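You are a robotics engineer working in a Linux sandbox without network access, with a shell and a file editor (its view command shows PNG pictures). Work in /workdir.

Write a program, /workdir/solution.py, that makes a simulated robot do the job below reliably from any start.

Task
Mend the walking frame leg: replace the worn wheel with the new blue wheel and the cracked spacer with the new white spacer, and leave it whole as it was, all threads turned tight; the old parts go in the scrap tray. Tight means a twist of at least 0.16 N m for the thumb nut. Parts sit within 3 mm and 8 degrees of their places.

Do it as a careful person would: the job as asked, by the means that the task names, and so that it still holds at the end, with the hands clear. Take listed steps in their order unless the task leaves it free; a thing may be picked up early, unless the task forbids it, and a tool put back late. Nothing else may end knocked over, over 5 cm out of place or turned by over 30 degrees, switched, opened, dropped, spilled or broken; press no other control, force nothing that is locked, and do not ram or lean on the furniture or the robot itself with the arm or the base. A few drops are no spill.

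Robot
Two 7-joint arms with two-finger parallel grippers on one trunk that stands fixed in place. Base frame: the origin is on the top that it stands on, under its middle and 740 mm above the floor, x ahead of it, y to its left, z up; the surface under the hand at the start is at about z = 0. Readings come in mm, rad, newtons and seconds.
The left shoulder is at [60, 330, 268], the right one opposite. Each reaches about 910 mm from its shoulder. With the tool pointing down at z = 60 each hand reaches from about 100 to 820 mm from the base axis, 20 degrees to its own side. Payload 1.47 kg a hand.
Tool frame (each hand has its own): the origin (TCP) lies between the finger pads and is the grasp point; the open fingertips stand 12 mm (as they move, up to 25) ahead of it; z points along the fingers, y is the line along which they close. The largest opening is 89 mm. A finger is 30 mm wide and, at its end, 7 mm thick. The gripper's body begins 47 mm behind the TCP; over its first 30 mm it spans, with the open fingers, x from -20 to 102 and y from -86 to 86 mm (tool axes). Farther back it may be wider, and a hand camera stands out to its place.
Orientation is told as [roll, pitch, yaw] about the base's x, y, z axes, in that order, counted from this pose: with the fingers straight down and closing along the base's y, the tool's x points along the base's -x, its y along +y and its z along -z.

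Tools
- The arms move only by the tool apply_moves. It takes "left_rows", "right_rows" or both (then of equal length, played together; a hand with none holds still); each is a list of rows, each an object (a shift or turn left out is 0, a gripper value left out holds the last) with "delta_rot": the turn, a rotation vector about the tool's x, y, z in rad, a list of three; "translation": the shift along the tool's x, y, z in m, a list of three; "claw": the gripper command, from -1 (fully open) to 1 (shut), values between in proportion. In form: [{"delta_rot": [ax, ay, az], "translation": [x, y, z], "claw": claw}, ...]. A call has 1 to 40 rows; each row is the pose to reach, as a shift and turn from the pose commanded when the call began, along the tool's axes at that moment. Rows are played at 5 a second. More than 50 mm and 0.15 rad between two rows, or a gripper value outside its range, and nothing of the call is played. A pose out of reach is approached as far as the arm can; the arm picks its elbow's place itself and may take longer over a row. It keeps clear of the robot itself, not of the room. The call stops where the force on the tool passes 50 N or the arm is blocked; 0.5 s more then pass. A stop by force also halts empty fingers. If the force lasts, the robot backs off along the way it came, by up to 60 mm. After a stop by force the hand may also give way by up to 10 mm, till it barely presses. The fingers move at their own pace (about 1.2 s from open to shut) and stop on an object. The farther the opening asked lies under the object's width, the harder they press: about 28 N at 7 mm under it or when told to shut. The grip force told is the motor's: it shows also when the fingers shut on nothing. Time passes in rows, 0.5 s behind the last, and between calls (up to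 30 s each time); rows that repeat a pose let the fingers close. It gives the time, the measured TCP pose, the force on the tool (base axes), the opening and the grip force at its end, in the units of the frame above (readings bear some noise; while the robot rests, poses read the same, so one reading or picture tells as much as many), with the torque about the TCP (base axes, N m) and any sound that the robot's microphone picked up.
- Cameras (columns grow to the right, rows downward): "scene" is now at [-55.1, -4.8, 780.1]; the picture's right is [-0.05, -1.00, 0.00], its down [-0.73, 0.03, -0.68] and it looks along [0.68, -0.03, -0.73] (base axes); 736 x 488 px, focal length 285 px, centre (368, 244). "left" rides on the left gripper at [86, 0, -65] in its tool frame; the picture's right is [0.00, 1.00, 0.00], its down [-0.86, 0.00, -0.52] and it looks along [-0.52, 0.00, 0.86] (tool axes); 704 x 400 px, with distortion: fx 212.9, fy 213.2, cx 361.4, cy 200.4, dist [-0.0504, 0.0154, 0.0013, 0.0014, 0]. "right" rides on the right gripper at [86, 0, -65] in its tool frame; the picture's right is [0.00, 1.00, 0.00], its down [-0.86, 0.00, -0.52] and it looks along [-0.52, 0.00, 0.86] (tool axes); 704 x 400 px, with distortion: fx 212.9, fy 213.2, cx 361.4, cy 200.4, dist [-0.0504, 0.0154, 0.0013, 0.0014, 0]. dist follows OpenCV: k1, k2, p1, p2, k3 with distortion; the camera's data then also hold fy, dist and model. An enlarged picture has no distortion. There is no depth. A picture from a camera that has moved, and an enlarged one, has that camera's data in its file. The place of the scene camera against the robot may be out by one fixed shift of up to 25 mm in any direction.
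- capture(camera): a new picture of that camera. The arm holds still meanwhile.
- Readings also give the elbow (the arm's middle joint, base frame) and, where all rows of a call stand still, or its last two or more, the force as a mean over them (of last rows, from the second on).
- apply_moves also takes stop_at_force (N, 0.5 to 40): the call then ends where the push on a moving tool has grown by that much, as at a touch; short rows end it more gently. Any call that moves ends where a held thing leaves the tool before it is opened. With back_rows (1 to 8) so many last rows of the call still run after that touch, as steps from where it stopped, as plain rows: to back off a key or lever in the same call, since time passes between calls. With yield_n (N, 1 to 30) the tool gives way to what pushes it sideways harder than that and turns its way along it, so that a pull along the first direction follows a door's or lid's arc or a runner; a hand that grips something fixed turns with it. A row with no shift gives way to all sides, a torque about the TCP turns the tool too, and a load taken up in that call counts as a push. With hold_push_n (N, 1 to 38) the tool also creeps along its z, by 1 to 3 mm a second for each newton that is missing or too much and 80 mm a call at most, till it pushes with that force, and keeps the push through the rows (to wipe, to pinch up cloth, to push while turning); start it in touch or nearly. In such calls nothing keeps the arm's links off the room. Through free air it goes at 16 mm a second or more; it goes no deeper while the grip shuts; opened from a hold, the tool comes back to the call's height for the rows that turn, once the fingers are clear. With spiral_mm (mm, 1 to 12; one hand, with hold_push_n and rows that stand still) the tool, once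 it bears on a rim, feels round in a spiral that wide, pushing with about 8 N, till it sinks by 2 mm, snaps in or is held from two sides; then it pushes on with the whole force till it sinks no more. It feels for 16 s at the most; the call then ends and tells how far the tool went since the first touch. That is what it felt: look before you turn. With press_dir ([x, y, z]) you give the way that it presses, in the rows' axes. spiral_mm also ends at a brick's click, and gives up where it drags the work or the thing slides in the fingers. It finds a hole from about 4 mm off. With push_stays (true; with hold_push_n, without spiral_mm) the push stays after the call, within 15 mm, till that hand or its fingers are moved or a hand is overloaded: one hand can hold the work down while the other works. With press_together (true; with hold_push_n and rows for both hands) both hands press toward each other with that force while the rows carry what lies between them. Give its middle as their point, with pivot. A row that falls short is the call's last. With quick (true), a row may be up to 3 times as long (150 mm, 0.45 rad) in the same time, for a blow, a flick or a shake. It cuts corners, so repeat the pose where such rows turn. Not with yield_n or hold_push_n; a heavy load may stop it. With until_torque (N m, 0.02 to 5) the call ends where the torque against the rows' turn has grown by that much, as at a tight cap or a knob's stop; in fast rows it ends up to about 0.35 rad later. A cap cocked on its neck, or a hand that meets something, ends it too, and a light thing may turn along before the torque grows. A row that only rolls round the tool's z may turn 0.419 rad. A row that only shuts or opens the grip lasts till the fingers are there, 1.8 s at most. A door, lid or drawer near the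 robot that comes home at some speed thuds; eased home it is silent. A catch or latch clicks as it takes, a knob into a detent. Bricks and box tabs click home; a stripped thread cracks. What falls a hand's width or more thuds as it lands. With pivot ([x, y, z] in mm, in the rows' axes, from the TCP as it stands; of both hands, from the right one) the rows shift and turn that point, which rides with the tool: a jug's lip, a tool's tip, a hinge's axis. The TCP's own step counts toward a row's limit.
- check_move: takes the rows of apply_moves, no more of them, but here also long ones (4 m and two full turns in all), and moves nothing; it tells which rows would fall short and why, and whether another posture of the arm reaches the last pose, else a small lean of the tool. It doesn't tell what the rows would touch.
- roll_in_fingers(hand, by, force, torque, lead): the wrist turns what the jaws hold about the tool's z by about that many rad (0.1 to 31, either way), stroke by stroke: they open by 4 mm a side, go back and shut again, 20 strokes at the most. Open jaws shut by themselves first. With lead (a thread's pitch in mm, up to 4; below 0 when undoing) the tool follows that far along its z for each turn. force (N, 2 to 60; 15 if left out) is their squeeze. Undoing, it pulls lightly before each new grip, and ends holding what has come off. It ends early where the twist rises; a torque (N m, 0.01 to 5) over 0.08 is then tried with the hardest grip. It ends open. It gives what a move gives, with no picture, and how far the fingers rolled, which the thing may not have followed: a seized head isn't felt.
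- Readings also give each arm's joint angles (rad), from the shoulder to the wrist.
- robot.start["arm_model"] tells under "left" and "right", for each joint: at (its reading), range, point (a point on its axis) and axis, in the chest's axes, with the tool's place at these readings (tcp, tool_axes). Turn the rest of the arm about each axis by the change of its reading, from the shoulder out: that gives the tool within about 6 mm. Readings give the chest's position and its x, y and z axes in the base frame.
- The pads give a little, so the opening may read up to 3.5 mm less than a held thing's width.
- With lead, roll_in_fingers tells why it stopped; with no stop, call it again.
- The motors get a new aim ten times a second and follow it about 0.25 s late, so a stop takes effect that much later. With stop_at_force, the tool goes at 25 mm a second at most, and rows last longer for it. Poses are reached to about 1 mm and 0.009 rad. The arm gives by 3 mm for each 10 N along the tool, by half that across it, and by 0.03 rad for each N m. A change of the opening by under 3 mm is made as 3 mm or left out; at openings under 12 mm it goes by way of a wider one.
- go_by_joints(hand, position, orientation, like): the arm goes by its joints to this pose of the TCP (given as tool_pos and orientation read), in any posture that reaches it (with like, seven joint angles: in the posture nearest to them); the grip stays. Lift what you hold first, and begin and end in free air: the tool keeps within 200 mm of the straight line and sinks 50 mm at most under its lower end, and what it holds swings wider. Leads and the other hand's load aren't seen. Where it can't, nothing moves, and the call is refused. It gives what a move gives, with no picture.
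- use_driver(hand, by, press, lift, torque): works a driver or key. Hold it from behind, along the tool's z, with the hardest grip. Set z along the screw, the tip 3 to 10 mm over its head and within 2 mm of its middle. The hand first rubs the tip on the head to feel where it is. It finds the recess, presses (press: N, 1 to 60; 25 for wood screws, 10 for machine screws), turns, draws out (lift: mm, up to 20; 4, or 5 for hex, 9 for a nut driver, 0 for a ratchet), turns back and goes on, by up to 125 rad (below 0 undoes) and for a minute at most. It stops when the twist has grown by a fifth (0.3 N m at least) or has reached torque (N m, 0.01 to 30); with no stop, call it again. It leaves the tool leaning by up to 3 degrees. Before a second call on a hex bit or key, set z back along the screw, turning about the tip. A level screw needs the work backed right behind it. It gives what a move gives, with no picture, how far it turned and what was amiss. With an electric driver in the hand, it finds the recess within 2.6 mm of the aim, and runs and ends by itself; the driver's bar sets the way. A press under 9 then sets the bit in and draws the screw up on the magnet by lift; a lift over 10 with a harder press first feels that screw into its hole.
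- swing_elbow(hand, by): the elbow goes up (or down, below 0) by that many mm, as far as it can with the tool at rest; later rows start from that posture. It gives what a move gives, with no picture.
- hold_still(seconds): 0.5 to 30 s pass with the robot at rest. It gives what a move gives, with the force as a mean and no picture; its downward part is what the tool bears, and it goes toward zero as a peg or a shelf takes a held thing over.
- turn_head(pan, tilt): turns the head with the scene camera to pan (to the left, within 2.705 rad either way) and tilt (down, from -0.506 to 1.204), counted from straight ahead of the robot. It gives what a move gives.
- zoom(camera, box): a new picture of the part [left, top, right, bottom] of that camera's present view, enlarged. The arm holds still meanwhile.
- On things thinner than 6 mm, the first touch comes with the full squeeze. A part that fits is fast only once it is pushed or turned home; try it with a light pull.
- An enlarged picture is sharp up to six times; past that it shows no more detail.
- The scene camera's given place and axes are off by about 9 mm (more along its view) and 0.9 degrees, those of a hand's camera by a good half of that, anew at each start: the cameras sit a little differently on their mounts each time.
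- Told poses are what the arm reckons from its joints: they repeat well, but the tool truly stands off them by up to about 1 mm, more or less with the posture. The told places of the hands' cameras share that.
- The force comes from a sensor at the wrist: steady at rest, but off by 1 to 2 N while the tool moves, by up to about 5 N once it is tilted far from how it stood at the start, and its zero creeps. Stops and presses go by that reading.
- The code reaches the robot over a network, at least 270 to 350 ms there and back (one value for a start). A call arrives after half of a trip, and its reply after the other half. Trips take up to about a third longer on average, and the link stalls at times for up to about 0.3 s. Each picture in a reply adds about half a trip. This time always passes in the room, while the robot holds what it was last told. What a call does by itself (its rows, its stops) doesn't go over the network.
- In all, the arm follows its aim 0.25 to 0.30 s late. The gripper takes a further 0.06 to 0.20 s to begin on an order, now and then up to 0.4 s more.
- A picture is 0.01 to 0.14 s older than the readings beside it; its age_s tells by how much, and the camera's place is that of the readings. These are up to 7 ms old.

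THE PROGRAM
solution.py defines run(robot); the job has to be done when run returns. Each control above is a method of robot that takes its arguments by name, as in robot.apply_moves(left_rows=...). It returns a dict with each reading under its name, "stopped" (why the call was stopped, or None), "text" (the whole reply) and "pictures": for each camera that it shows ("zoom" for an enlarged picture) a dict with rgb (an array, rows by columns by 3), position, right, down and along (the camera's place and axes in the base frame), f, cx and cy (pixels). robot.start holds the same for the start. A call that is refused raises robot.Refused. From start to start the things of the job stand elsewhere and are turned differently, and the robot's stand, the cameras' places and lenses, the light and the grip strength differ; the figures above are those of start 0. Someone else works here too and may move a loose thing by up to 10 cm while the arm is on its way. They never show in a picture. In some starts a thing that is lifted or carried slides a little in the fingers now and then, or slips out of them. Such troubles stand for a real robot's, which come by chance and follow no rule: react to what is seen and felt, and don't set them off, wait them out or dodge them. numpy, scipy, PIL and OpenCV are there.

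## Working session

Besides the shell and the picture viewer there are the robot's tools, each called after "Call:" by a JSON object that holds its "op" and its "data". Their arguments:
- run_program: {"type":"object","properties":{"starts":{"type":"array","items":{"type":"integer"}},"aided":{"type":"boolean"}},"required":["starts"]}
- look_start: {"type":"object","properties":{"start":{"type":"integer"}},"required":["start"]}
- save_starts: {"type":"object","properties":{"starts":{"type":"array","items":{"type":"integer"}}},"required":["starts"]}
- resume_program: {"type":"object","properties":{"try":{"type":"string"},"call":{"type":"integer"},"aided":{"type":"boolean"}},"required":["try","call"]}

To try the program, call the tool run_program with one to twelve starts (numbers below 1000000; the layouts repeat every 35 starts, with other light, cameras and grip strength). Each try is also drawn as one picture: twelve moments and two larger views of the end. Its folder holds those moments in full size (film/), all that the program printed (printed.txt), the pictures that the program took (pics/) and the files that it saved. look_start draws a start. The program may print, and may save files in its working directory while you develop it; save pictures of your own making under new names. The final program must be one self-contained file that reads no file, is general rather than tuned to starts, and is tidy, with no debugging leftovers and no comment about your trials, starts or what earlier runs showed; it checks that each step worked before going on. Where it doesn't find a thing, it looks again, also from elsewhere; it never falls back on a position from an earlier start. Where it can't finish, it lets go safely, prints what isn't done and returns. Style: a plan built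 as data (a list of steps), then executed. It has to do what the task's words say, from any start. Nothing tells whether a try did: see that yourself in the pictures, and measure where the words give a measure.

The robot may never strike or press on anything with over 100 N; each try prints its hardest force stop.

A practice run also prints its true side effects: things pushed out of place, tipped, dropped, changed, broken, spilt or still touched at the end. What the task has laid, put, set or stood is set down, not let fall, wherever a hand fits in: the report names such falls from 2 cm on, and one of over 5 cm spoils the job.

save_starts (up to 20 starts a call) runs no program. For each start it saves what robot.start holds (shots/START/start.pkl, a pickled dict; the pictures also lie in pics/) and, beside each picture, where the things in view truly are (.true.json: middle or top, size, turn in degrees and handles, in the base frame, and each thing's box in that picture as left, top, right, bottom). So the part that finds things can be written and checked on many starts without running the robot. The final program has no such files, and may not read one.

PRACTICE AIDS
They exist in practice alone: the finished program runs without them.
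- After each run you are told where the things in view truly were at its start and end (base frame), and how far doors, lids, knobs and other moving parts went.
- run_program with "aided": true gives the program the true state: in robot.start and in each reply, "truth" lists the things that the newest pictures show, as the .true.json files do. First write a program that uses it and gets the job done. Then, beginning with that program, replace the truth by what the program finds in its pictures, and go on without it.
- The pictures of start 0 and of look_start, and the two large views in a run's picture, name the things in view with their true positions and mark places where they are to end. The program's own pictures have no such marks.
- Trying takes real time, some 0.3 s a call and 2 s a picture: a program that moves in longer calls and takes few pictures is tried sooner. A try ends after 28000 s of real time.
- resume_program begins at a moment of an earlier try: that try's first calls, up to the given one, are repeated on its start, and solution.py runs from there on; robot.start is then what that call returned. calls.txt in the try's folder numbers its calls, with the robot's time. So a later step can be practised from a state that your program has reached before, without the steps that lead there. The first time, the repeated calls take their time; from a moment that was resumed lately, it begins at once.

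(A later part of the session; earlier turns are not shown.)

Call:
{"op": "run_program", "data": {"starts": [1,2,3,4,5,7,8,10,11,12,14,16], "aided": true}}

```text
start 1: the program ran to its end; ended at 521 s after 161 calls; force stops 0; side effects: none; picture: runs/021_start1/film.png
truly, at the start (base frame, mm): white spacer middle [748.0, 102.0, 8.0], turned 166.0 degrees; blue wheel middle [640.0, 58.0, 19.0], turned -175.0 degrees; thumb nut middle [640.0, -110.0, 124.0], turned 90.0 degrees; end cap middle [640.0, -110.0, 144.0], turned 90.0 degrees; worn wheel middle [640.0, -110.0, 87.0], turned 90.0 degrees; cracked spacer middle [640.0, -110.0, 60.0], turned 90.0 degrees; scrap tray top [757.0, -442.0, 4.0], turned 94.0 degrees; leaflet middle [382.0, -53.0, 133.0], turned 91.0 degrees
truly, at the end (base frame, mm): white spacer middle [640.0, -110.0, 60.0], turned 148.0 degrees; blue wheel middle [640.0, -110.0, 87.0], turned -164.0 degrees; steel collar middle [753.0, -412.0, 47.0], turned 55.0 degrees; thumb nut middle [589.0, -471.0, 8.0], turned -86.0 degrees; end cap middle [530.0, -349.0, 9.0], turned 144.0 degrees; worn wheel middle [753.0, -412.0, 23.0], turned 74.0 degrees; cracked spacer middle [725.0, -509.0, 12.0], turned -152.0 degrees; scrap tray top [758.0, -442.0, 4.0], turned 94.0 degrees; leaflet middle [382.0, -53.0, 133.0], turned 91.0 degrees; scrap tray middle [758.0, -442.0, 13.0], turned 94.0 degrees
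o hand can bring the steel collar to the axle
    {'white spacer': ([640.0, -110.0, 60.0], 0), 'blue wheel': ([640.0, -110.0, 87.0], 0), 'steel collar': ([753.0, -412.0, 47.0], 0), 'thumb nut': ([589.0, -471.0, 8.0], 0), 'end cap': ([530.0, -349.0, 9.0], 0), 'worn wheel': ([753.0, -412.0, 23.0], 0), 'cracked spacer': ([725.0, -509.0, 12.0], 0), 'scrap tray': ([758.0, -442.0, 13.0], 0), 'leaflet': ([382.0, -53.0, 133.0], 0)}
    #155 t515 l open_to<_recover [ 639.4  -103.1   229.8    -1.45   -0.52] F [-0.3  0.1  0.3] Mz 0.03 gap 60.2 q237 [ 0.76  0.64 -0.88] el 64
trouble (refit the steel collar): no hand can bring the steel collar to the axle
    {'white spacer': ([640.0, -110.0, 60.0], 0), 'blue wheel': ([640.0, -110.0, 87.0], 0), 'steel collar': ([753.0, -412.0, 47.0], 0), 'thumb nut': ([589.0, -471.0, 8.0], 0), 'end cap': ([530.0, -349.0, 9.0], 0), 'worn wheel': ([753.0, -412.0, 23.0], 0), 'cracked spacer': ([725.0, -509.0, 12.0], 0), 'scrap tray': ([758.0, -442.0, 13.0], 0), 'leaflet': ([382.0, -53.0, 133.0], 0)}
    #157 t517 l open_to<_recover [ 639.4  -103.1   229.8    -1.45   -0.52] F [-0.5  0.2  0.1] Mz 0.05 gap 60.2 q237 [ 0.76  0.64 -0.88] el 64
trouble (refit the steel collar): no hand can bring the steel collar to the axle
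    {'white spacer': ([640.0, -110.0, 60.0], 0), 'blue wheel': ([640.0, -110.0, 87.0], 0), 'steel collar': ([753.0, -412.0, 47.0], 0), 'thumb nut': ([589.0, -471.0, 8.0], 0), 'end cap': ([530.0, -349.0, 9.0], 0), 'worn wheel': ([753.0, -412.0, 23.0], 0), 'cracked spacer': ([725.0, -509.0, 12.0], 0), 'scrap tray': ([758.0, -442.0, 13.0], 0), 'leaflet': ([382.0, -53.0, 133.0], 0)}
    #159 t519 l open_to<_recover [ 639.4  -103.1   229.8    -1.45   -0.52] F [-0.5  0.   0.1] Mz 0.04 gap 60.2 q237 [ 0.76  0.64 -0.88] el 64
trouble (refit the steel collar): no hand can bring the steel collar to the axle
    {'white spacer': ([640.0, -110.0, 60.0], 0), 'blue wheel': ([640.0, -110.0, 87.0], 0), 'steel collar': ([753.0, -412.0, 47.0], 0), 'thumb nut': ([589.0, -471.0, 8.0], 0), 'end cap': ([530.0, -349.0, 9.0], 0), 'worn wheel': ([753.0, -412.0, 23.0], 0), 'cracked spacer': ([725.0, -509.0, 12.0], 0), 'scrap tray': ([758.0, -442.0, 13.0], 0), 'leaflet': ([382.0, -53.0, 133.0], 0)}
    #161 t520 l open_to<_recover [ 639.4  -103.1   229.8    -1.45   -0.52] F [-0.4  0.2  0.2] Mz 0.04 gap 60.2 q237 [ 0.76  0.64 -0.88] el 64
not done: refit the steel collar; screw the thumb nut tight; press on the end cap; take the hands clear
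real s 761

start 2: the program ran to its end; ended at 291 s after 58 calls; force stops 0; side effects: walker nut is still touched; picture: runs/021_start2/film.png
truly, at the start (base frame, mm): white spacer middle [457.0, -31.0, 8.0], turned 10.0 degrees; blue wheel middle [683.0, 122.0, 19.0], turned -55.0 degrees; thumb nut middle [540.0, -10.0, 124.0], turned 90.0 degrees; end cap middle [540.0, -10.0, 144.0], turned 90.0 degrees; worn wheel middle [540.0, -10.0, 87.0], turned 90.0 degrees; scrap tray top [632.0, -351.0, 4.0], turned 91.0 degrees; leaflet middle [323.0, 16.0, 133.0], turned 91.0 degrees
truly, at the end (base frame, mm): white spacer middle [457.0, -31.0, 8.0], turned 10.0 degrees; blue wheel middle [683.0, 122.0, 19.0], turned -55.0 degrees; steel collar middle [540.0, -10.0, 111.0], turned 90.0 degrees; thumb nut middle [540.0, -10.0, 174.0], turned 99.0 degrees; end cap middle [670.0, -71.0, 9.0], turned 81.0 degrees; worn wheel middle [540.0, -10.0, 87.0], turned 90.0 degrees; cracked spacer middle [540.0, -10.0, 60.0], turned 90.0 degrees; scrap tray top [632.0, -351.0, 4.0], turned 91.0 degrees; leaflet middle [323.0, 16.0, 133.0], turned 91.0 degrees; scrap tray middle [632.0, -351.0, 13.0], turned 91.0 degrees
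el_down<_feel2 [670.2 -70.3  27.2   0.4   0. ] F [0.2 0.1 0.7] Mz 0.0 gap 17.6 q237 [0.91 0.15 0.07] el 18 stopped in row 7 (right hand): the force on the tool changed by as much as was asked; the commanded pose now l
    #44 t79 r open_to<let_go [670.1 -70.3  27.1   0.4   0. ] F [0.  0.  0.1] Mz 0.0 gap 39.7 q237 [0.91 0.15 0.07] el 18
    #45 t82 r rise<let_go [669.6  -69.9   75.3    0.4    0.01] F [-0.1 -0.2 -0.2] Mz 0.0 gap 39.7 q237 [0.84 0.15 0.07] el 16
    look end cap [669.64 -70.42   0.  ] ([670.0, -71.0, 9.0], 0)
done: pull off the end cap
    #47 t86 r go<travel [539.4   -9.1  193.3    0.58  -0.  ] F [ 0.1  0.2 -0.1] Mz 0.0 gap 53.8 q237 [0.39 0.24 0.08] el 19
    #48 t89 r take<_take2 [540.1  -10.5  162.7    0.59  -0.01] F [ 0.  -0.1  0. ] Mz 0.0 gap 53.8 q237 [0.42 0.24 0.07] el 21
    #49 t91 r take<_take2 [540.4  -10.1  141.6    0.59   0.  ] F [ 0.  -0.1  0.1] Mz 0.0 gap 53.8 q237 [0.45 0.24 0.07] el 22
    #50 t92 r settle<take [539.2  -10.2  142.5    0.59   0.  ] F [ 0.  -0.1  0. ] Mz 0.0 gap 53.8 q237 [0.45 0.24 0.08] el 22
    #51 t93 r settle<take [540.4   -9.2  142.4    0.59   0.  ] F [-0.2 -0.1  0.1] Mz 0.0 gap 53.8 q237 [0.45 0.24 0.08] el 22
    #52 t95 r open_to<take [540.    -9.1  142.     0.59  -0.  ] F [-0.2  2.5  0.1] Mz -0.02 gap 32.0 q237 [0.45 0.24 0.08] el 22
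    #53 t159 r screw_off<take [539.    -9.8  145.     3.91  -0.01] F [0.  0.4 0. ] Mz 0.0 gap 48.0 q237 [ 0.58  0.79 -3.04] el 86 fingers rolled: -12.758 strokes: 6
    #54 t223 r screw_off<take [538.7   -9.5  148.6    3.91  -0.01] F [0.1 0.7 0.1] Mz 0.0 gap 48.0 q237 [ 0.56  0.78 -3.03] el 82 fingers rolled: -12.566 strokes: 5
    #55 t286 r screw_off<take [538.6   -9.1  155.8    3.93  -0.01] F [0.3 0.5 0.2] Mz 0.0 gap 31.7 q237 [ 0.55  0.78 -3.05] el 80 fingers rolled: -12.566 strokes: 5 stopped: it has come off its thread and is still held
    #56 t288 r rise<take [539.    -8.7  194.6    3.93  -0.01] F [0.1 0.7 0.2] Mz 0.0 gap 31.7 q237 [ 0.53  0.84 -3.07] el 80
    held thumb nut [-0.6  0.  26.5] true [ 0.07 -1.57 27.6 ] tilt 0
trouble (unscrew the thumb nut): no free way for the arm
    {'white spacer': ([457.0, -31.0, 8.0], 0), 'blue wheel': ([683.0, 122.0, 19.0], 0), 'steel collar': ([540.0, -10.0, 111.0], 0), 'thumb nut': ([540.0, -10.0, 174.0], 0), 'end cap': ([670.0, -71.0, 9.0], 0), 'worn wheel': ([540.0, -10.0, 87.0], 0), 'cracked spacer': ([540.0, -10.0, 60.0], 0), 'scrap tray': ([632.0, -351.0, 13.0], 0), 'leaflet': ([323.0, 16.0, 133.0], 0)}
real s 398

start 3: the program ran to its end; ended at 826 s after 211 calls; force stops 0; side effects: none; picture: runs/021_start3/film.png
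truly, at the start (base frame, mm): white spacer middle [567.0, 215.0, 8.0], turned -99.0 degrees; blue wheel middle [541.0, 373.0, 19.0], turned -34.0 degrees; thumb nut middle [540.0, 90.0, 124.0], turned 90.0 degrees; end cap middle [540.0, 90.0, 144.0], turned 90.0 degrees; worn wheel middle [540.0, 90.0, 87.0], turned 90.0 degrees; cracked spacer middle [540.0, 90.0, 60.0], turned 90.0 degrees; scrap tray top [691.0, -76.0, 4.0], turned 86.0 degrees; leaflet middle [310.0, 33.0, 133.0], turned 99.0 degrees
truly, at the end (base frame, mm): white spacer middle [540.0, 90.0, 60.0], turned -116.0 degrees; blue wheel middle [540.0, 90.0, 87.0], turned -31.0 degrees; steel collar middle [540.0, 90.0, 111.0], turned 76.0 degrees; thumb nut middle [540.0, 90.0, 124.0], turned 94.0 degrees; end cap middle [540.0, 90.0, 144.0], turned 101.0 degrees; worn wheel middle [692.0, -43.0, 23.0], turned 17.0 degrees; cracked spacer middle [687.0, -137.0, 12.0], turned -138.0 degrees; scrap tray top [691.0, -76.0, 4.0], turned 86.0 degrees; yarn peg middle [510.0, -660.0, 69.0], turned 90.0 degrees
0.  ] F [ 0.2  0.  -0.2] Mz 0.0 gap 40.0 q237 [0.8  0.11 0.05] el 13
    #193 t794 l take<_take2 [669.4  121.8   26.8   -0.33  -0.  ] F [ 0.3  0.  -0.7] Mz -0.01 gap 40.0 q237 [0.83 0.11 0.06] el 14
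    #194 t795 l settle<take [669.5  120.5   27.2   -0.33  -0.01] F [ 0.3  0.  -0.2] Mz -0.01 gap 40.0 q237 [0.83 0.11 0.05] el 14
    #195 t796 l settle<take [668.7  121.    25.8   -0.33   0.  ] F [ 0.9 -0.1 -0.6] Mz -0.01 gap 40.0 q237 [0.84 0.1  0.06] el 13
    #196 t797 l open_to<take [668.7  121.5   26.5   -0.33   0.  ] F [ 0.4 -0.4 -0.5] Mz -0.01 gap 17.6 q237 [0.83 0.1  0.06] el 13
    #197 t800 l rise<take [668.7  121.4   74.9   -0.33   0.01] F [ 0.4  0.  -0.1] Mz -0.01 gap 17.6 q237 [0.76 0.11 0.06] el 13
    held end cap [ 0.5  0.  26.5] true [ 0.91 -1.88 26.9 ] tilt 0
    #199 t805 l go<travel [539.9   90.1  194.2   -0.27  -0.  ] F [ 0.4 -0.2 -0.3] Mz -0.01 gap 17.6 q237 [0.25 0.16 0.23] el 10
    held end cap [ 0.5  0.  26.5] true [ 0.82 -1.21 27.2 ] tilt 0
    #201 t807 l settle<thread_on [539.    90.1  178.    -0.26   0.  ] F [ 0.3 -0.1 -0.3] Mz -0.01 gap 17.6 q237 [0.27 0.16 0.24] el 9
    #202 t811 l feel_down<_feel2 [538.6   89.7  162.3   -0.26   0.  ] F [ 0.  -1.   0.5] Mz -0.01 gap 17.6 q237 [0.29 0.16 0.24] el 11 stopped in row 16 (left hand): the force on the tool changed by as much as was asked; the commanded pose now l
    #203 t812 l press_down<thread_on [539.1   89.6  162.2   -0.26  -0.  ] F [-2.  -0.9  6. ] Mz -0.01 gap 17.6 q237 [0.28 0.16 0.24] el 11
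    #204 t814 l strain<thread_on [539.5   89.3  162.1   -0.26  -0.  ] F [-4.1  0.3  9.3] Mz -0.01 gap 17.6 q237 [0.29 0.16 0.24] el 11
    #205 t815 l strain<thread_on [538.8   89.2  160.9   -0.26  -0.  ] F [-6.   1.4 13. ] Mz -0.02 gap 17.6 q237 [0.29 0.16 0.24] el 11 heard: snap
    #206 t816 l strain<thread_on [538.8   89.2  160.9   -0.26  -0.  ] F [-3.2 -0.3  6.4] Mz -0.02 gap 17.6 q237 [0.29 0.16 0.24] el 11
    #207 t818 l open_to<let_go [538.8   89.3  160.7   -0.26  -0.  ] F [ 0.1  0.2 -0.4] Mz -0.01 gap 39.7 q237 [0.28 0.16 0.24] el 11
    #208 t820 l rise<let_go [538.9   89.8  189.3   -0.26  -0.  ] F [ 0.4  0.  -0.3] Mz -0.01 gap 39.7 q237 [0.26 0.16 0.24] el 10
done: press on the end cap
    #210 t823 l go<park [499.2  110.7  369.    -0.46   0.01] F [ 0.4 -0.3 -0.3] Mz -0.01 gap 39.7 q237 [0.06 0.18 0.01] el 2
    #211 t826 l unfold<park [251.2  560.   400.2    0.88   0.  ] F [ 0.5  0.2 -0.3] Mz -0.01 gap 39.7 q237 [-0.56 -0.02  0.01] el 3
done: take the hands clear
real s 1136

start 4: the program ran to its end; ended at 284 s after 55 calls; force stops 0; side effects: walker nut is still touched; picture: runs/021_start4/film.png
truly, at the start (base frame, mm): white spacer middle [534.0, 67.0, 8.0], turned -107.0 degrees; blue wheel middle [573.0, 255.0, 19.0], turned -34.0 degrees; thumb nut middle [540.0, -10.0, 124.0], turned 90.0 degrees; end cap middle [540.0, -10.0, 144.0], turned 90.0 degrees; worn wheel middle [540.0, -10.0, 87.0], turned 90.0 degrees; scrap tray top [687.0, -218.0, 4.0], turned 81.0 degrees; leaflet middle [290.0, 2.0, 133.0], turned 91.0 degrees
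truly, at the end (base frame, mm): white spacer middle [534.0, 67.0, 8.0], turned -107.0 degrees; blue wheel middle [573.0, 255.0, 19.0], turned -34.0 degrees; steel collar middle [540.0, -10.0, 111.0], turned 90.0 degrees; thumb nut middle [540.0, -10.0, 174.0], turned 97.0 degrees; end cap middle [490.0, 140.0, 9.0], turned 93.0 degrees; worn wheel middle [540.0, -10.0, 87.0], turned 90.0 degrees; cracked spacer middle [540.0, -10.0, 60.0], turned 90.0 degrees; scrap tray top [687.0, -218.0, 4.0], turned 81.0 degrees; leaflet middle [290.0, 2.0, 133.0], turned 91.0 degrees; scrap tray middle [687.0, -218.0, 13.0], turned 81.0 degrees
el 31
    held end cap [-0.41  0.   26.6 ] true [-0.23 -0.46 26.7 ] tilt 0
    #41 t72 r feel_down<_feel2 [489.7  140.4   36.3    0.63   0.  ] F [ 0.1 -0.2  0.4] Mz 0.0 gap 17.6 q237 [0.81 0.25 0.33] el 33
    #42 t75 r feel_down<_feel2 [490.   140.1   26.9    0.63   0.  ] F [ 0.2 -0.1  0.6] Mz 0.01 gap 17.6 q237 [0.83 0.24 0.33] el 33 stopped in row 8 (right hand): the force on the tool changed by as much as was asked; the commanded pose now l
    #43 t76 r open_to<let_go [490.   140.1   26.9    0.63   0.  ] F [ 0.2 -0.1  0.2] Mz 0.0 gap 39.7 q237 [0.83 0.24 0.33] el 33
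    #44 t78 r rise<let_go [489.7  139.5   74.5    0.63   0.  ] F [ 0.1 -0.2  0.1] Mz 0.0 gap 39.7 q237 [0.75 0.26 0.32] el 31
    look end cap [489.62 139.83   0.  ] ([490.0, 140.0, 9.0], 0)
done: pull off the end cap
    #46 t83 r go<travel [540.2   -9.5  194.     0.59  -0.  ] F [ 0.2 -0.2  0.1] Mz 0.0 gap 53.8 q237 [0.39 0.23 0.06] el 19
    #47 t86 r take<_take2 [539.9  -10.3  162.6    0.59  -0.  ] F [-0.1 -0.4  0.4] Mz 0.0 gap 53.8 q237 [0.42 0.23 0.07] el 20
    #48 t88 r take<_take2 [540.1   -9.8  142.1    0.59  -0.  ] F [ 0.1 -0.2  0.5] Mz 0.01 gap 53.8 q237 [0.45 0.23 0.07] el 21
    #49 t90 r open_to<take [540.2   -9.9  142.6    0.59   0.  ] F [ 0.4 -1.3  0.6] Mz 0.01 gap 32.0 q237 [0.45 0.23 0.07] el 21
    #50 t152 r screw_off<take [539.   -10.4  145.4    3.91  -0.  ] F [0.2 0.1 0.2] Mz 0.01 gap 48.0 q237 [ 0.56  0.78 -3.02] el 83 fingers rolled: -12.758 strokes: 6
    #51 t216 r screw_off<take [539.6   -9.9  148.3    3.91   0.01] F [ 0.3 -0.2  0.2] Mz 0.01 gap 47.7 q237 [ 0.56  0.78 -3.04] el 82 fingers rolled: -12.566 strokes: 5
    #52 t279 r screw_off<take [538.9   -9.9  156.     3.91   0.  ] F [ 0.1 -0.2 -0.1] Mz 0.0 gap 31.7 q237 [ 0.55  0.78 -3.04] el 81 fingers rolled: -12.566 strokes: 5 stopped: it has come off its thread and is still held
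    #53 t281 r rise<take [539.3  -10.1  193.4    3.91   0.  ] F [ 0.1 -0.1 -0.1] Mz 0.01 gap 31.7 q237 [ 0.51  0.81 -3.07] el 75
    held thumb nut [-0.17  0.   27.1 ] true [-0.49 -0.28 27.4 ] tilt 1
trouble (unscrew the thumb nut): no free way for the arm
    {'white spacer': ([534.0, 67.0, 8.0], 0), 'blue wheel': ([573.0, 255.0, 19.0], 0), 'steel collar': ([540.0, -10.0, 111.0], 0), 'thumb nut': ([540.0, -10.0, 174.0], 1), 'end cap': ([490.0, 140.0, 9.0], 0), 'worn wheel': ([540.0, -10.0, 87.0], 0), 'cracked spacer': ([540.0, -10.0, 60.0], 0), 'scrap tray': ([687.0, -218.0, 13.0], 0), 'leaflet': ([290.0, 2.0, 133.0], 0)}
real s 383

start 5: the program ran to its end; ended at 820 s after 200 calls; force stops 0; side effects: none; picture: runs/021_start5/film.png
truly, at the start (base frame, mm): white spacer middle [578.0, 56.0, 8.0], turned -39.0 degrees; blue wheel middle [793.0, -190.0, 19.0], turned -1.0 degrees; thumb nut middle [640.0, -110.0, 124.0], turned 90.0 degrees; end cap middle [640.0, -110.0, 144.0], turned 90.0 degrees; worn wheel middle [640.0, -110.0, 87.0], turned 90.0 degrees; cracked spacer middle [640.0, -110.0, 60.0], turned 90.0 degrees; scrap tray top [771.0, -432.0, 4.0], turned 60.0 degrees; leaflet middle [414.0, -114.0, 133.0], turned 93.0 degrees
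truly, at the end (base frame, mm): white spacer middle [640.0, -110.0, 60.0], turned -42.0 degrees; blue wheel middle [640.0, -110.0, 87.0], turned -51.0 degrees; steel collar middle [640.0, -110.0, 111.0], turned 180.0 degrees; thumb nut middle [640.0, -110.0, 124.0], turned 89.0 degrees; end cap middle [640.0, -110.0, 144.0], turned 132.0 degrees; worn wheel middle [755.0, -461.0, 23.0], turned 70.0 degrees; cracked spacer middle [772.0, -362.0, 12.0], turned 89.0 degrees; scrap tray top [771.0, -432.0, 4.0], turned 60.0 degrees
.12  -0.01] F [0.3 0.  0.1] Mz 0.0 gap 17.7 q237 [ 0.99  0.25 -0.48] el 27
    #184 t788 r rise<take [651.4    9.    74.5    1.12  -0.01] F [ 0.2  0.1 -0.4] Mz 0.0 gap 17.7 q237 [ 0.93  0.26 -0.49] el 26
    held end cap [-0.05 -0.   27.5 ] true [-0.83  0.92 27.5 ] tilt 0
    #186 t792 r go<travel [ 640.4  -110.1   194.9     1.16   -0.  ] F [0.4 0.  0. ] Mz 0.0 gap 17.7 q237 [ 0.56  0.28 -0.71] el 27
    held end cap [-0.05 -0.   27.5 ] true [-0.59  0.99 27.9 ] tilt 0
    #188 t794 r settle<thread_on [ 639.9  -109.9   179.3     1.16   -0.01] F [0.4 0.2 0.3] Mz 0.01 gap 17.7 q237 [ 0.56  0.28 -0.71] el 27
    #189 t797 r feel_down<_feel2 [ 639.8  -109.9   170.1     1.16   -0.01] F [0.3 0.1 0.1] Mz 0.01 gap 17.7 q237 [ 0.57  0.28 -0.71] el 28 stopped in row 11 (right hand): the force on the tool changed by as much as was asked; the commanded pose now 
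    #190 t804 r press_down<thread_on [ 638.5  -110.3   163.4     1.16   -0.03] F [1.4 0.7 0.7] Mz 0.01 gap 17.7 q237 [ 0.55  0.28 -0.71] el 28 the right tool went since the first touch: [-1.4, -0.7, 0.2] stopped in row 3 (right hand): it sank and bears again, or is held from two sides; the commanded pose is now t
    #191 t805 r press_down<thread_on [ 639.1  -110.    163.3     1.16   -0.03] F [-0.1 -0.1  6.7] Mz 0.01 gap 17.7 q237 [ 0.55  0.28 -0.7 ] el 27
    #192 t806 r strain<thread_on [ 639.2  -109.9   163.2     1.16   -0.03] F [-1.5 -0.1  9.5] Mz 0.01 gap 17.7 q237 [ 0.55  0.28 -0.71] el 27
    #193 t808 r strain<thread_on [ 639.3  -109.8   163.1     1.16   -0.03] F [-3.8 -1.8 12.7] Mz 0.01 gap 17.7 q237 [ 0.55  0.28 -0.7 ] el 27
    #194 t809 r strain<thread_on [ 638.7  -110.    162.1     1.16   -0.03] F [-4.5 -1.5 15.2] Mz 0.0 gap 17.7 q237 [ 0.55  0.28 -0.71] el 27 heard: snap
    #195 t810 r strain<thread_on [ 638.9  -109.8   162.1     1.16   -0.03] F [-0.1 -0.2  7. ] Mz -0.01 gap 17.7 q237 [ 0.56  0.28 -0.71] el 27
    #196 t812 r open_to<let_go [ 638.9  -109.9   162.      1.16   -0.03] F [0.4 0.1 0.1] Mz 0.0 gap 39.7 q237 [ 0.56  0.28 -0.71] el 27
    #197 t814 r rise<let_go [ 637.5  -110.2   189.6     1.16   -0.03] F [0.3 0.  0. ] Mz 0.0 gap 39.7 q237 [ 0.54  0.29 -0.72] el 26
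done: press on the end cap
    #199 t817 r go<park [ 517.8  -156.6   369.2     0.37   -0.01] F [ 0.6  0.2 -0.3] Mz 0.0 gap 39.7 q237 [0.04 0.23 0.  ] el 2
    #200 t820 r unfold<park [ 249.3  -560.    400.2    -0.88    0.  ] F [0.3 0.  0.1] Mz -0.01 gap 39.7 q237 [-0.57 -0.02  0.01] el 4
done: take the hands clear
real s 1184

start 7: the program ran to its end; ended at 812 s after 206 calls; force stops 0; side effects: none; picture: runs/021_start7/film.png
truly, at the start (base frame, mm): white spacer middle [829.0, 96.0, 8.0], turned 41.0 degrees; blue wheel middle [630.0, 179.0, 19.0], turned -111.0 degrees; thumb nut middle [590.0, -60.0, 124.0], turned 90.0 degrees; end cap middle [590.0, -60.0, 144.0], turned 90.0 degrees; worn wheel middle [590.0, -60.0, 87.0], turned 90.0 degrees; scrap tray top [723.0, -351.0, 4.0], turned 67.0 degrees; leaflet middle [384.0, -55.0, 133.0], turned 98.0 degrees
truly, at the end (base frame, mm): white spacer middle [590.0, -60.0, 60.0], turned -76.0 degrees; blue wheel middle [590.0, -60.0, 87.0], turned -18.0 degrees; steel collar middle [590.0, -60.0, 111.0], turned 123.0 degrees; thumb nut middle [590.0, -60.0, 124.0], turned -97.0 degrees; end cap middle [590.0, -60.0, 144.0], turned 149.0 degrees; worn wheel middle [710.0, -382.0, 23.0], turned 93.0 degrees; cracked spacer middle [715.0, -281.0, 12.0], turned 88.0 degrees; scrap tray top [723.0, -351.0, 4.0], turned 67.0 degrees
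71.3   59.8   74.9    1.45   0.01] F [-0.3  0.6  0. ] Mz -0.01 gap 17.5 q237 [ 0.78  0.33 -0.65] el 39
    held end cap [ 0.14 -0.   27.2 ] true [ 0.32 -0.27 26.9 ] tilt 0
    #191 t785 r go<travel [588.7  -60.6  193.     1.47   0.  ] F [-0.2  0.4 -0.3] Mz 0.0 gap 17.5 q237 [ 0.46  0.34 -0.89] el 29
    held end cap [ 0.14 -0.   27.2 ] true [ 0.71 -0.   27.  ] tilt 1
    #193 t787 r settle<thread_on [590.2  -60.3  180.     1.47   0.  ] F [-0.1  0.5  0.4] Mz -0.01 gap 17.5 q237 [ 0.48  0.34 -0.89] el 31
    #194 t788 r settle<thread_on [590.   -59.1  179.     1.47   0.  ] F [-0.1  0.3  0.3] Mz 0.0 gap 17.5 q237 [ 0.48  0.34 -0.89] el 30
    #195 t791 r feel_down<_feel2 [590.   -59.4  170.1    1.47   0.01] F [-0.2  0.   1.3] Mz 0.0 gap 17.5 q237 [ 0.49  0.34 -0.89] el 31 stopped in row 11 (right hand): the force on the tool changed by as much as was asked; the commanded pose now 
    #196 t794 r press_down<thread_on [590.1  -59.5  163.1    1.47   0.01] F [-0.4  0.   1.1] Mz -0.01 gap 17.5 q237 [ 0.5   0.33 -0.88] el 32 the right tool went since the first touch: [-0.1, -0.1, -7.0] stopped in row 3 (right hand): it sank and bears again, or is held from two sides; the commanded pose is now t
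    #197 t796 r press_down<thread_on [590.3  -59.5  163.     1.47   0.01] F [-3.2 -1.5  6.7] Mz -0.01 gap 17.5 q237 [ 0.5   0.33 -0.88] el 32
    #198 t797 r strain<thread_on [590.3  -59.6  162.9    1.47   0.01] F [-4.9 -2.6  9.9] Mz -0.01 gap 17.5 q237 [ 0.5   0.33 -0.88] el 32
    #199 t798 r strain<thread_on [590.3  -59.6  162.8    1.47   0.01] F [-4.7 -2.9 13.5] Mz 0.0 gap 17.5 q237 [ 0.5   0.33 -0.88] el 31
    #200 t800 r strain<thread_on [589.8  -59.7  161.7    1.47   0.01] F [-7.7 -4.2 16.2] Mz -0.03 gap 17.5 q237 [ 0.5   0.33 -0.88] el 31 heard: snap
    #201 t801 r strain<thread_on [589.8  -59.7  161.6    1.47   0.01] F [-2.6 -1.5  6.9] Mz 0.02 gap 17.5 q237 [ 0.5   0.33 -0.88] el 31
    #202 t803 r open_to<let_go [589.8  -59.8  161.5    1.47   0.01] F [0.2 0.6 0.1] Mz -0.01 gap 39.6 q237 [ 0.5   0.33 -0.88] el 31
    #203 t805 r rise<let_go [589.9  -59.4  190.6    1.47   0.01] F [0.1 0.6 0.5] Mz -0.01 gap 39.6 q237 [ 0.48  0.34 -0.89] el 30
done: press on the end cap
    #205 t808 r go<park [ 496.   -107.2   370.      0.47   -0.  ] F [ 0.   0.7 -0.2] Mz 0.0 gap 39.6 q237 [0.05 0.26 0.01] el 2
    #206 t811 r unfold<park [ 250.6  -560.1   400.3    -0.88   -0.  ] F [0.  0.7 0.2] Mz -0.01 gap 39.6 q237 [-0.57  0.02 -0.01] el 4
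done: take the hands clear
real s 1118

start 8: the program ran to its end; ended at 812 s after 209 calls; force stops 0; side effects: none; picture: runs/021_start8/film.png
truly, at the start (base frame, mm): white spacer middle [583.0, 99.0, 8.0], turned 71.0 degrees; blue wheel middle [639.0, 225.0, 19.0], turned 93.0 degrees; steel collar middle [590.0, -10.0, 111.0], turned 90.0 degrees; thumb nut middle [590.0, -10.0, 124.0], turned 90.0 degrees; end cap middle [590.0, -10.0, 144.0], turned 90.0 degrees; worn wheel middle [590.0, -10.0, 87.0], turned 90.0 degrees; cracked spacer middle [590.0, -10.0, 60.0], turned 90.0 degrees; scrap tray top [675.0, -337.0, 4.0], turned 62.0 degrees; leaflet middle [355.0, -66.0, 133.0], turned 96.0 degrees
truly, at the end (base frame, mm): white spacer middle [590.0, -10.0, 60.0], turned 76.0 degrees; blue wheel middle [590.0, -10.0, 87.0], turned 94.0 degrees; steel collar middle [590.0, -10.0, 111.0], turned 160.0 degrees; thumb nut middle [590.0, -10.0, 124.0], turned -85.0 degrees; end cap middle [664.0, 147.0, 9.0], turned -173.0 degrees; worn wheel middle [658.0, -365.0, 23.0], turned 90.0 degrees; cracked spacer middle [736.0, -299.0, 12.0], turned -104.0 degrees; scrap tray top [675.0, -337.0, 4.0], turned 62.0 degrees; leaflet middle [355.0, -66.0, 133.0], turned 96.0 degrees
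] Mz 0.02 gap 47.3 q237 [ 0.61 -0.33  2.89] el 34 fingers rolled: 15.708 strokes: 6
    #194 t784 r screw_on<thread_on [590.2   -9.5  144.7    1.38   0.  ] F [0.1 0.2 0.5] Mz 0.03 gap 47.3 q237 [ 0.61  0.34 -0.71] el 36 fingers rolled: 3.421 strokes: 4 stopped: the twist at the wrist rose to the torque asked for
    #195 t785 r open_to<let_go [590.2   -9.5  144.7    1.38   0.  ] F [0.2 0.2 0.8] Mz 0.03 gap 53.2 q237 [ 0.61  0.34 -0.71] el 36
    #196 t787 r rise<let_go [590.    -9.5  196.3    1.38   0.  ] F [ 0.2 -0.2  0.6] Mz 0.02 gap 53.2 q237 [ 0.57  0.35 -0.72] el 33
done: screw the thumb nut tight
    #198 t792 r go<travel [510.5  141.1   74.8    0.81  -0.  ] F [ 0.1 -0.1  1.1] Mz 0.03 gap 40.0 q237 [0.8  0.26 0.12] el 31
    look end cap [510. 141.   0.] ([510.0, 141.0, 9.0], 0)
    #200 t795 r take<_take2 [510.   140.4   48.7    0.81   0.01] F [-0.1  0.1  0.6] Mz 0.03 gap 40.0 q237 [0.84 0.25 0.12] el 31
    #201 t798 r take<_take2 [510.1  140.8   27.     0.81  -0.  ] F [0.2 0.  0.8] Mz 0.03 gap 40.0 q237 [0.87 0.25 0.13] el 31
    #202 t799 r open_to<take [510.1  140.8   27.3    0.81  -0.  ] F [ 0.5 -0.1  1. ] Mz 0.03 gap 18.0 q237 [0.87 0.25 0.12] el 32
    #203 t802 r rise<take [510.4  140.9   74.9    0.81  -0.  ] F [0.3 0.1 0.5] Mz 0.02 gap 18.0 q237 [0.8  0.26 0.12] el 30
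    held end cap [ 0.02 -0.   27.3 ] true [-0.26 -0.3  26.9 ] tilt 0
    #205 t806 r go<travel [563.1   38.3  188.     0.76  -0.01] F [-0.1  0.1  0.7] Mz 0.02 gap 0.0 q237 [ 0.56  0.25 -0.05] el 22 heard: thud stopped in row 12 (right hand): the held thing left the tool; the commanded pose is now the measured one
trouble (press on the end cap): the end cap slipped out of the fingers
    {'white spacer': ([590.0, -10.0, 60.0], 0), 'blue wheel': ([590.0, -10.0, 87.0], 0), 'steel collar': ([590.0, -10.0, 111.0], 0), 'thumb nut': ([590.0, -10.0, 124.0], 0), 'end cap': ([664.0, 147.0, 9.0], 88), 'worn wheel': ([658.0, -365.0, 23.0], 0), 'cracked spacer': ([736.0, -299.0, 12.0], 0), 'scrap tray': ([675.0, -337.0, 13.0], 0), 'leaflet': ([355.0, -66.0, 133.0], 0)}
    #207 t809 r open_to<_recover [563.5   38.3  188.1    0.76  -0.01] F [-0.2 -0.3  0.6] Mz 0.03 gap 60.5 q237 [ 0.57  0.25 -0.05] el 23
    #208 t811 r rise<_recover [562.8   37.9  230.5    0.76  -0.01] F [ 0.2 -0.3  0.4] Mz 0.02 gap 60.5 q237 [ 0.55  0.25 -0.06] el 21
    search {'name': 'end cap', 'centre': [664.0, 147.0, 9.0], 'size': [18.0, 18.0, 18.0], 'yaw': -173.0, 'tilt': 88, 'foot_top_z': [-4.0, 21.0]}
real s 1137

start 10: the program ran to its end; ended at 817 s after 207 calls; force stops 0; side effects: none; picture: runs/021_start10/film.png
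truly, at the start (base frame, mm): white spacer middle [816.0, -38.0, 8.0], turned -176.0 degrees; blue wheel middle [579.0, 164.0, 19.0], turned -79.0 degrees; thumb nut middle [590.0, -10.0, 124.0], turned 90.0 degrees; end cap middle [590.0, -10.0, 144.0], turned 90.0 degrees; worn wheel middle [590.0, -10.0, 87.0], turned 90.0 degrees; scrap tray top [692.0, -365.0, 4.0], turned 69.0 degrees; leaflet middle [325.0, -6.0, 133.0], turned 90.0 degrees
truly, at the end (base frame, mm): white spacer middle [590.0, -10.0, 60.0], turned 149.0 degrees; blue wheel middle [590.0, -10.0, 87.0], turned -68.0 degrees; steel collar middle [590.0, -10.0, 111.0], turned 75.0 degrees; thumb nut middle [590.0, -10.0, 124.0], turned -127.0 degrees; end cap middle [590.0, -10.0, 144.0], turned 90.0 degrees; worn wheel middle [704.0, -336.0, 23.0], turned 93.0 degrees; cracked spacer middle [671.0, -422.0, 12.0], turned 40.0 degrees; scrap tray top [692.0, -365.0, 4.0], turned 69.0 degrees
d cap [ 721. -161.    0.] ([721.0, -161.0, 9.0], 0)
    #189 t781 r take<_take2 [ 720.7  -161.2    48.9     0.25    0.  ] F [-1.1 -0.3  0.2] Mz 0.02 gap 40.3 q237 [0.96 0.08 0.04] el 7
    #190 t784 r take<_take2 [ 720.9  -160.7    27.      0.24   -0.  ] F [-0.9 -0.3  0.4] Mz 0.02 gap 40.3 q237 [0.99 0.08 0.04] el 9
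    #191 t786 r open_to<take [ 721.   -160.6    27.2     0.24   -0.  ] F [-1.  -0.3  0.5] Mz 0.02 gap 17.5 q237 [0.99 0.08 0.04] el 9
    #192 t788 r rise<take [ 721.   -160.4    74.7     0.24   -0.  ] F [-0.8 -0.1  0.1] Mz 0.02 gap 17.5 q237 [0.92 0.09 0.04] el 9
    held end cap [-0.15  0.   27.2 ] true [-0.2   0.69 27.7 ] tilt 0
    #194 t793 r go<travel [590.4  -10.   193.9    0.34   0.  ] F [-0.9 -0.1  0.2] Mz 0.02 gap 17.5 q237 [0.55 0.16 0.25] el 14
    held end cap [-0.15  0.   27.2 ] true [-0.6   0.75 27.9 ] tilt 0
    #196 t795 r settle<thread_on [589.9  -10.2  178.7    0.34  -0.01] F [-0.8 -0.2  0.2] Mz 0.03 gap 17.5 q237 [0.55 0.16 0.26] el 15
    #197 t800 r feel_down<_feel2 [590.    -9.7  163.2    0.34  -0.01] F [-1.  -0.4  1.1] Mz 0.02 gap 17.5 q237 [0.56 0.16 0.26] el 15 stopped in row 16 (right hand): the force on the tool changed by as much as was asked; the commanded pose now 
    #198 t801 r press_down<thread_on [590.5   -9.4  163.     0.34  -0.01] F [-2.  -1.7  7. ] Mz 0.02 gap 17.5 q237 [0.56 0.16 0.26] el 15
    #199 t802 r strain<thread_on [590.5   -9.3  163.     0.34  -0.01] F [-3.4 -2.7  9.9] Mz 0.02 gap 17.5 q237 [0.56 0.16 0.26] el 15
    #200 t804 r strain<thread_on [590.5   -9.4  162.9    0.34  -0.01] F [-4.6 -2.4 12.1] Mz 0.02 gap 17.5 q237 [0.56 0.16 0.26] el 16
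    #201 t805 r strain<thread_on [590.3   -9.6  161.8    0.34  -0.02] F [-5.3 -3.5 14.8] Mz 0.02 gap 17.5 q237 [0.56 0.16 0.26] el 16 heard: snap
    #202 t807 r strain<thread_on [590.4   -9.6  161.7    0.34  -0.01] F [-2.7 -2.2  6.9] Mz 0.04 gap 17.5 q237 [0.56 0.16 0.26] el 16
    #203 t809 r open_to<let_go [590.3   -9.7  161.7    0.34  -0.01] F [-0.8 -0.1  0.2] Mz 0.02 gap 39.6 q237 [0.56 0.16 0.26] el 16
    #204 t810 r rise<let_go [589.8   -9.7  188.6    0.34  -0.01] F [-0.9 -0.3  0.2] Mz 0.02 gap 39.6 q237 [0.54 0.16 0.25] el 15
done: press on the end cap
    #206 t814 r go<park [479.5  -76.9  370.7    0.54  -0.  ] F [-1.1 -0.4  0.1] Mz 0.02 gap 39.6 q237 [0.05 0.2  0.01] el 2
    #207 t817 r unfold<park [ 249.4  -559.9   399.9    -0.88   -0.  ] F [-0.8 -0.2  0.2] Mz 0.02 gap 39.6 q237 [-0.57 -0.02  0.01] el 4
done: take the hands clear
real s 1115

start 11: the program ran to its end; ended at 281 s after 56 calls; force stops 0; side effects: walker nut is still touched; picture: runs/021_start11/film.png
truly, at the start (base frame, mm): white spacer middle [742.0, 214.0, 8.0], turned 35.0 degrees; blue wheel middle [498.0, 145.0, 19.0], turned -122.0 degrees; thumb nut middle [540.0, -10.0, 124.0], turned 90.0 degrees; end cap middle [540.0, -10.0, 144.0], turned 90.0 degrees; worn wheel middle [540.0, -10.0, 87.0], turned 90.0 degrees; scrap tray top [691.0, -234.0, 4.0], turned 95.0 degrees; leaflet middle [279.0, -49.0, 133.0], turned 89.0 degrees
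truly, at the end (base frame, mm): white spacer middle [742.0, 214.0, 8.0], turned 35.0 degrees; blue wheel middle [498.0, 145.0, 19.0], turned -122.0 degrees; steel collar middle [540.0, -10.0, 111.0], turned 90.0 degrees; thumb nut middle [540.0, -10.0, 174.0], turned 100.0 degrees; end cap middle [670.0, -41.0, 9.0], turned 83.0 degrees; worn wheel middle [540.0, -10.0, 87.0], turned 90.0 degrees; cracked spacer middle [540.0, -10.0, 60.0], turned 90.0 degrees; scrap tray top [691.0, -234.0, 4.0], turned 95.0 degrees; leaflet middle [279.0, -49.0, 133.0], turned 89.0 degrees; scrap tray middle [691.0, -234.0, 13.0], turned 95.0 degrees
 0.45   0.  ] F [ 0.  -0.2  0.1] Mz 0.01 gap 17.7 q237 [0.95 0.14 0.05] el 16
    #42 t75 r feel_down<_feel2 [670.2  -39.9   27.2    0.45   0.01] F [ 0.1 -0.2  0.4] Mz 0.0 gap 17.7 q237 [0.97 0.13 0.06] el 14 stopped in row 7 (right hand): the force on the tool changed by as much as was asked; the commanded pose now l
    #43 t77 r open_to<let_go [670.2  -39.9   27.1    0.45   0.01] F [ 0.  -0.2 -0.1] Mz 0.0 gap 39.5 q237 [0.97 0.13 0.06] el 14
    #44 t79 r rise<let_go [670.   -40.1   75.2    0.45   0.01] F [-0.1 -0.1 -0.2] Mz 0.01 gap 39.5 q237 [0.9  0.14 0.05] el 14
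    look end cap [670.13 -39.99   0.  ] ([670.0, -41.0, 9.0], 0)
done: pull off the end cap
    #46 t83 r go<travel [540.1  -10.4  193.8    0.58  -0.  ] F [-0.3  0.  -0.3] Mz 0.01 gap 53.6 q237 [0.39 0.22 0.06] el 18
    #47 t86 r take<_take2 [539.   -10.1  162.4    0.58  -0.  ] F [-0.1 -0.2  0. ] Mz 0.01 gap 53.6 q237 [0.42 0.22 0.07] el 19
    #48 t88 r take<_take2 [540.2   -9.1  142.5    0.59   0.  ] F [-0.2 -0.3  0.1] Mz 0.02 gap 53.6 q237 [0.45 0.21 0.07] el 20
    #49 t89 r settle<take [540.1  -10.3  142.5    0.59   0.  ] F [-0.1 -0.2  0. ] Mz 0.0 gap 53.6 q237 [0.45 0.21 0.07] el 20
    #50 t90 r open_to<take [539.4   -9.4  142.4    0.59   0.01] F [-1.7  1.9  0.1] Mz 0.02 gap 31.9 q237 [0.45 0.21 0.07] el 20
    #51 t166 r screw_off<take [539.4   -9.6  145.9    3.91   0.01] F [-0.1 -0.2 -0.4] Mz 0.0 gap 48.1 q237 [ 0.56  0.78 -3.04] el 84 fingers rolled: -15.9 strokes: 7
    #52 t229 r screw_off<take [539.5   -9.5  148.6    3.91   0.  ] F [ 0.  -0.3 -0.3] Mz 0.01 gap 48.1 q237 [ 0.56  0.79 -3.05] el 84 fingers rolled: -12.566 strokes: 5
    #53 t276 r screw_off<take [539.7   -9.4  155.7    3.91   0.  ] F [-0.1 -0.4 -0.5] Mz 0.01 gap 31.9 q237 [ 0.55  0.79 -3.05] el 82 fingers rolled: -9.425 strokes: 4 stopped: it has come off its thread and is still held
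    #54 t278 r rise<take [539.7   -9.1  194.1    3.92   0.  ] F [-0.3 -0.3 -0.4] Mz 0.01 gap 31.9 q237 [ 0.53  0.84 -3.07] el 81
    held thumb nut [ 0.3  0.  26.9] true [ 0.47 -0.99 28.09] tilt 1
trouble (unscrew the thumb nut): no free way for the arm
    {'white spacer': ([742.0, 214.0, 8.0], 0), 'blue wheel': ([498.0, 145.0, 19.0], 0), 'steel collar': ([540.0, -10.0, 111.0], 0), 'thumb nut': ([540.0, -10.0, 174.0], 1), 'end cap': ([670.0, -41.0, 9.0], 0), 'worn wheel': ([540.0, -10.0, 87.0], 0), 'cracked spacer': ([540.0, -10.0, 60.0], 0), 'scrap tray': ([691.0, -234.0, 13.0], 0), 'leaflet': ([279.0, -49.0, 133.0], 0)}
real s 375

start 12: the program ran to its end; ended at 832 s after 209 calls; force stops 0; side effects: none; picture: runs/021_start12/film.png
truly, at the start (base frame, mm): white spacer middle [741.0, 66.0, 8.0], turned 115.0 degrees; blue wheel middle [549.0, 238.0, 19.0], turned -132.0 degrees; steel collar middle [540.0, 90.0, 111.0], turned 90.0 degrees; thumb nut middle [540.0, 90.0, 124.0], turned 90.0 degrees; end cap middle [540.0, 90.0, 144.0], turned 90.0 degrees; worn wheel middle [540.0, 90.0, 87.0], turned 90.0 degrees; cracked spacer middle [540.0, 90.0, 60.0], turned 90.0 degrees; scrap tray top [676.0, -257.0, 4.0], turned 65.0 degrees; leaflet middle [294.0, 31.0, 133.0], turned 95.0 degrees
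truly, at the end (base frame, mm): white spacer middle [540.0, 90.0, 60.0], turned 172.0 degrees; blue wheel middle [540.0, 90.0, 87.0], turned -83.0 degrees; steel collar middle [540.0, 90.0, 111.0], turned 85.0 degrees; thumb nut middle [540.0, 90.0, 124.0], turned 92.0 degrees; end cap middle [540.0, 90.0, 144.0], turned 92.0 degrees; worn wheel middle [688.0, -228.0, 23.0], turned 80.0 degrees; cracked spacer middle [650.0, -313.0, 12.0], turned -144.0 degrees; scrap tray top [676.0, -257.0, 4.0], turned 65.0 degrees; yarn peg middle [510.0, -660.0, 69.0], turned 90.0 degrees
[ 0.9 -0.5 -0.1] Mz 0.01 gap 40.0 q237 [0.81 0.09 0.05] el 12
    #191 t800 l open_to<take [670.1  150.1   26.5   -0.28  -0.  ] F [ 0.8 -0.4  0. ] Mz 0.01 gap 17.6 q237 [0.81 0.09 0.05] el 12
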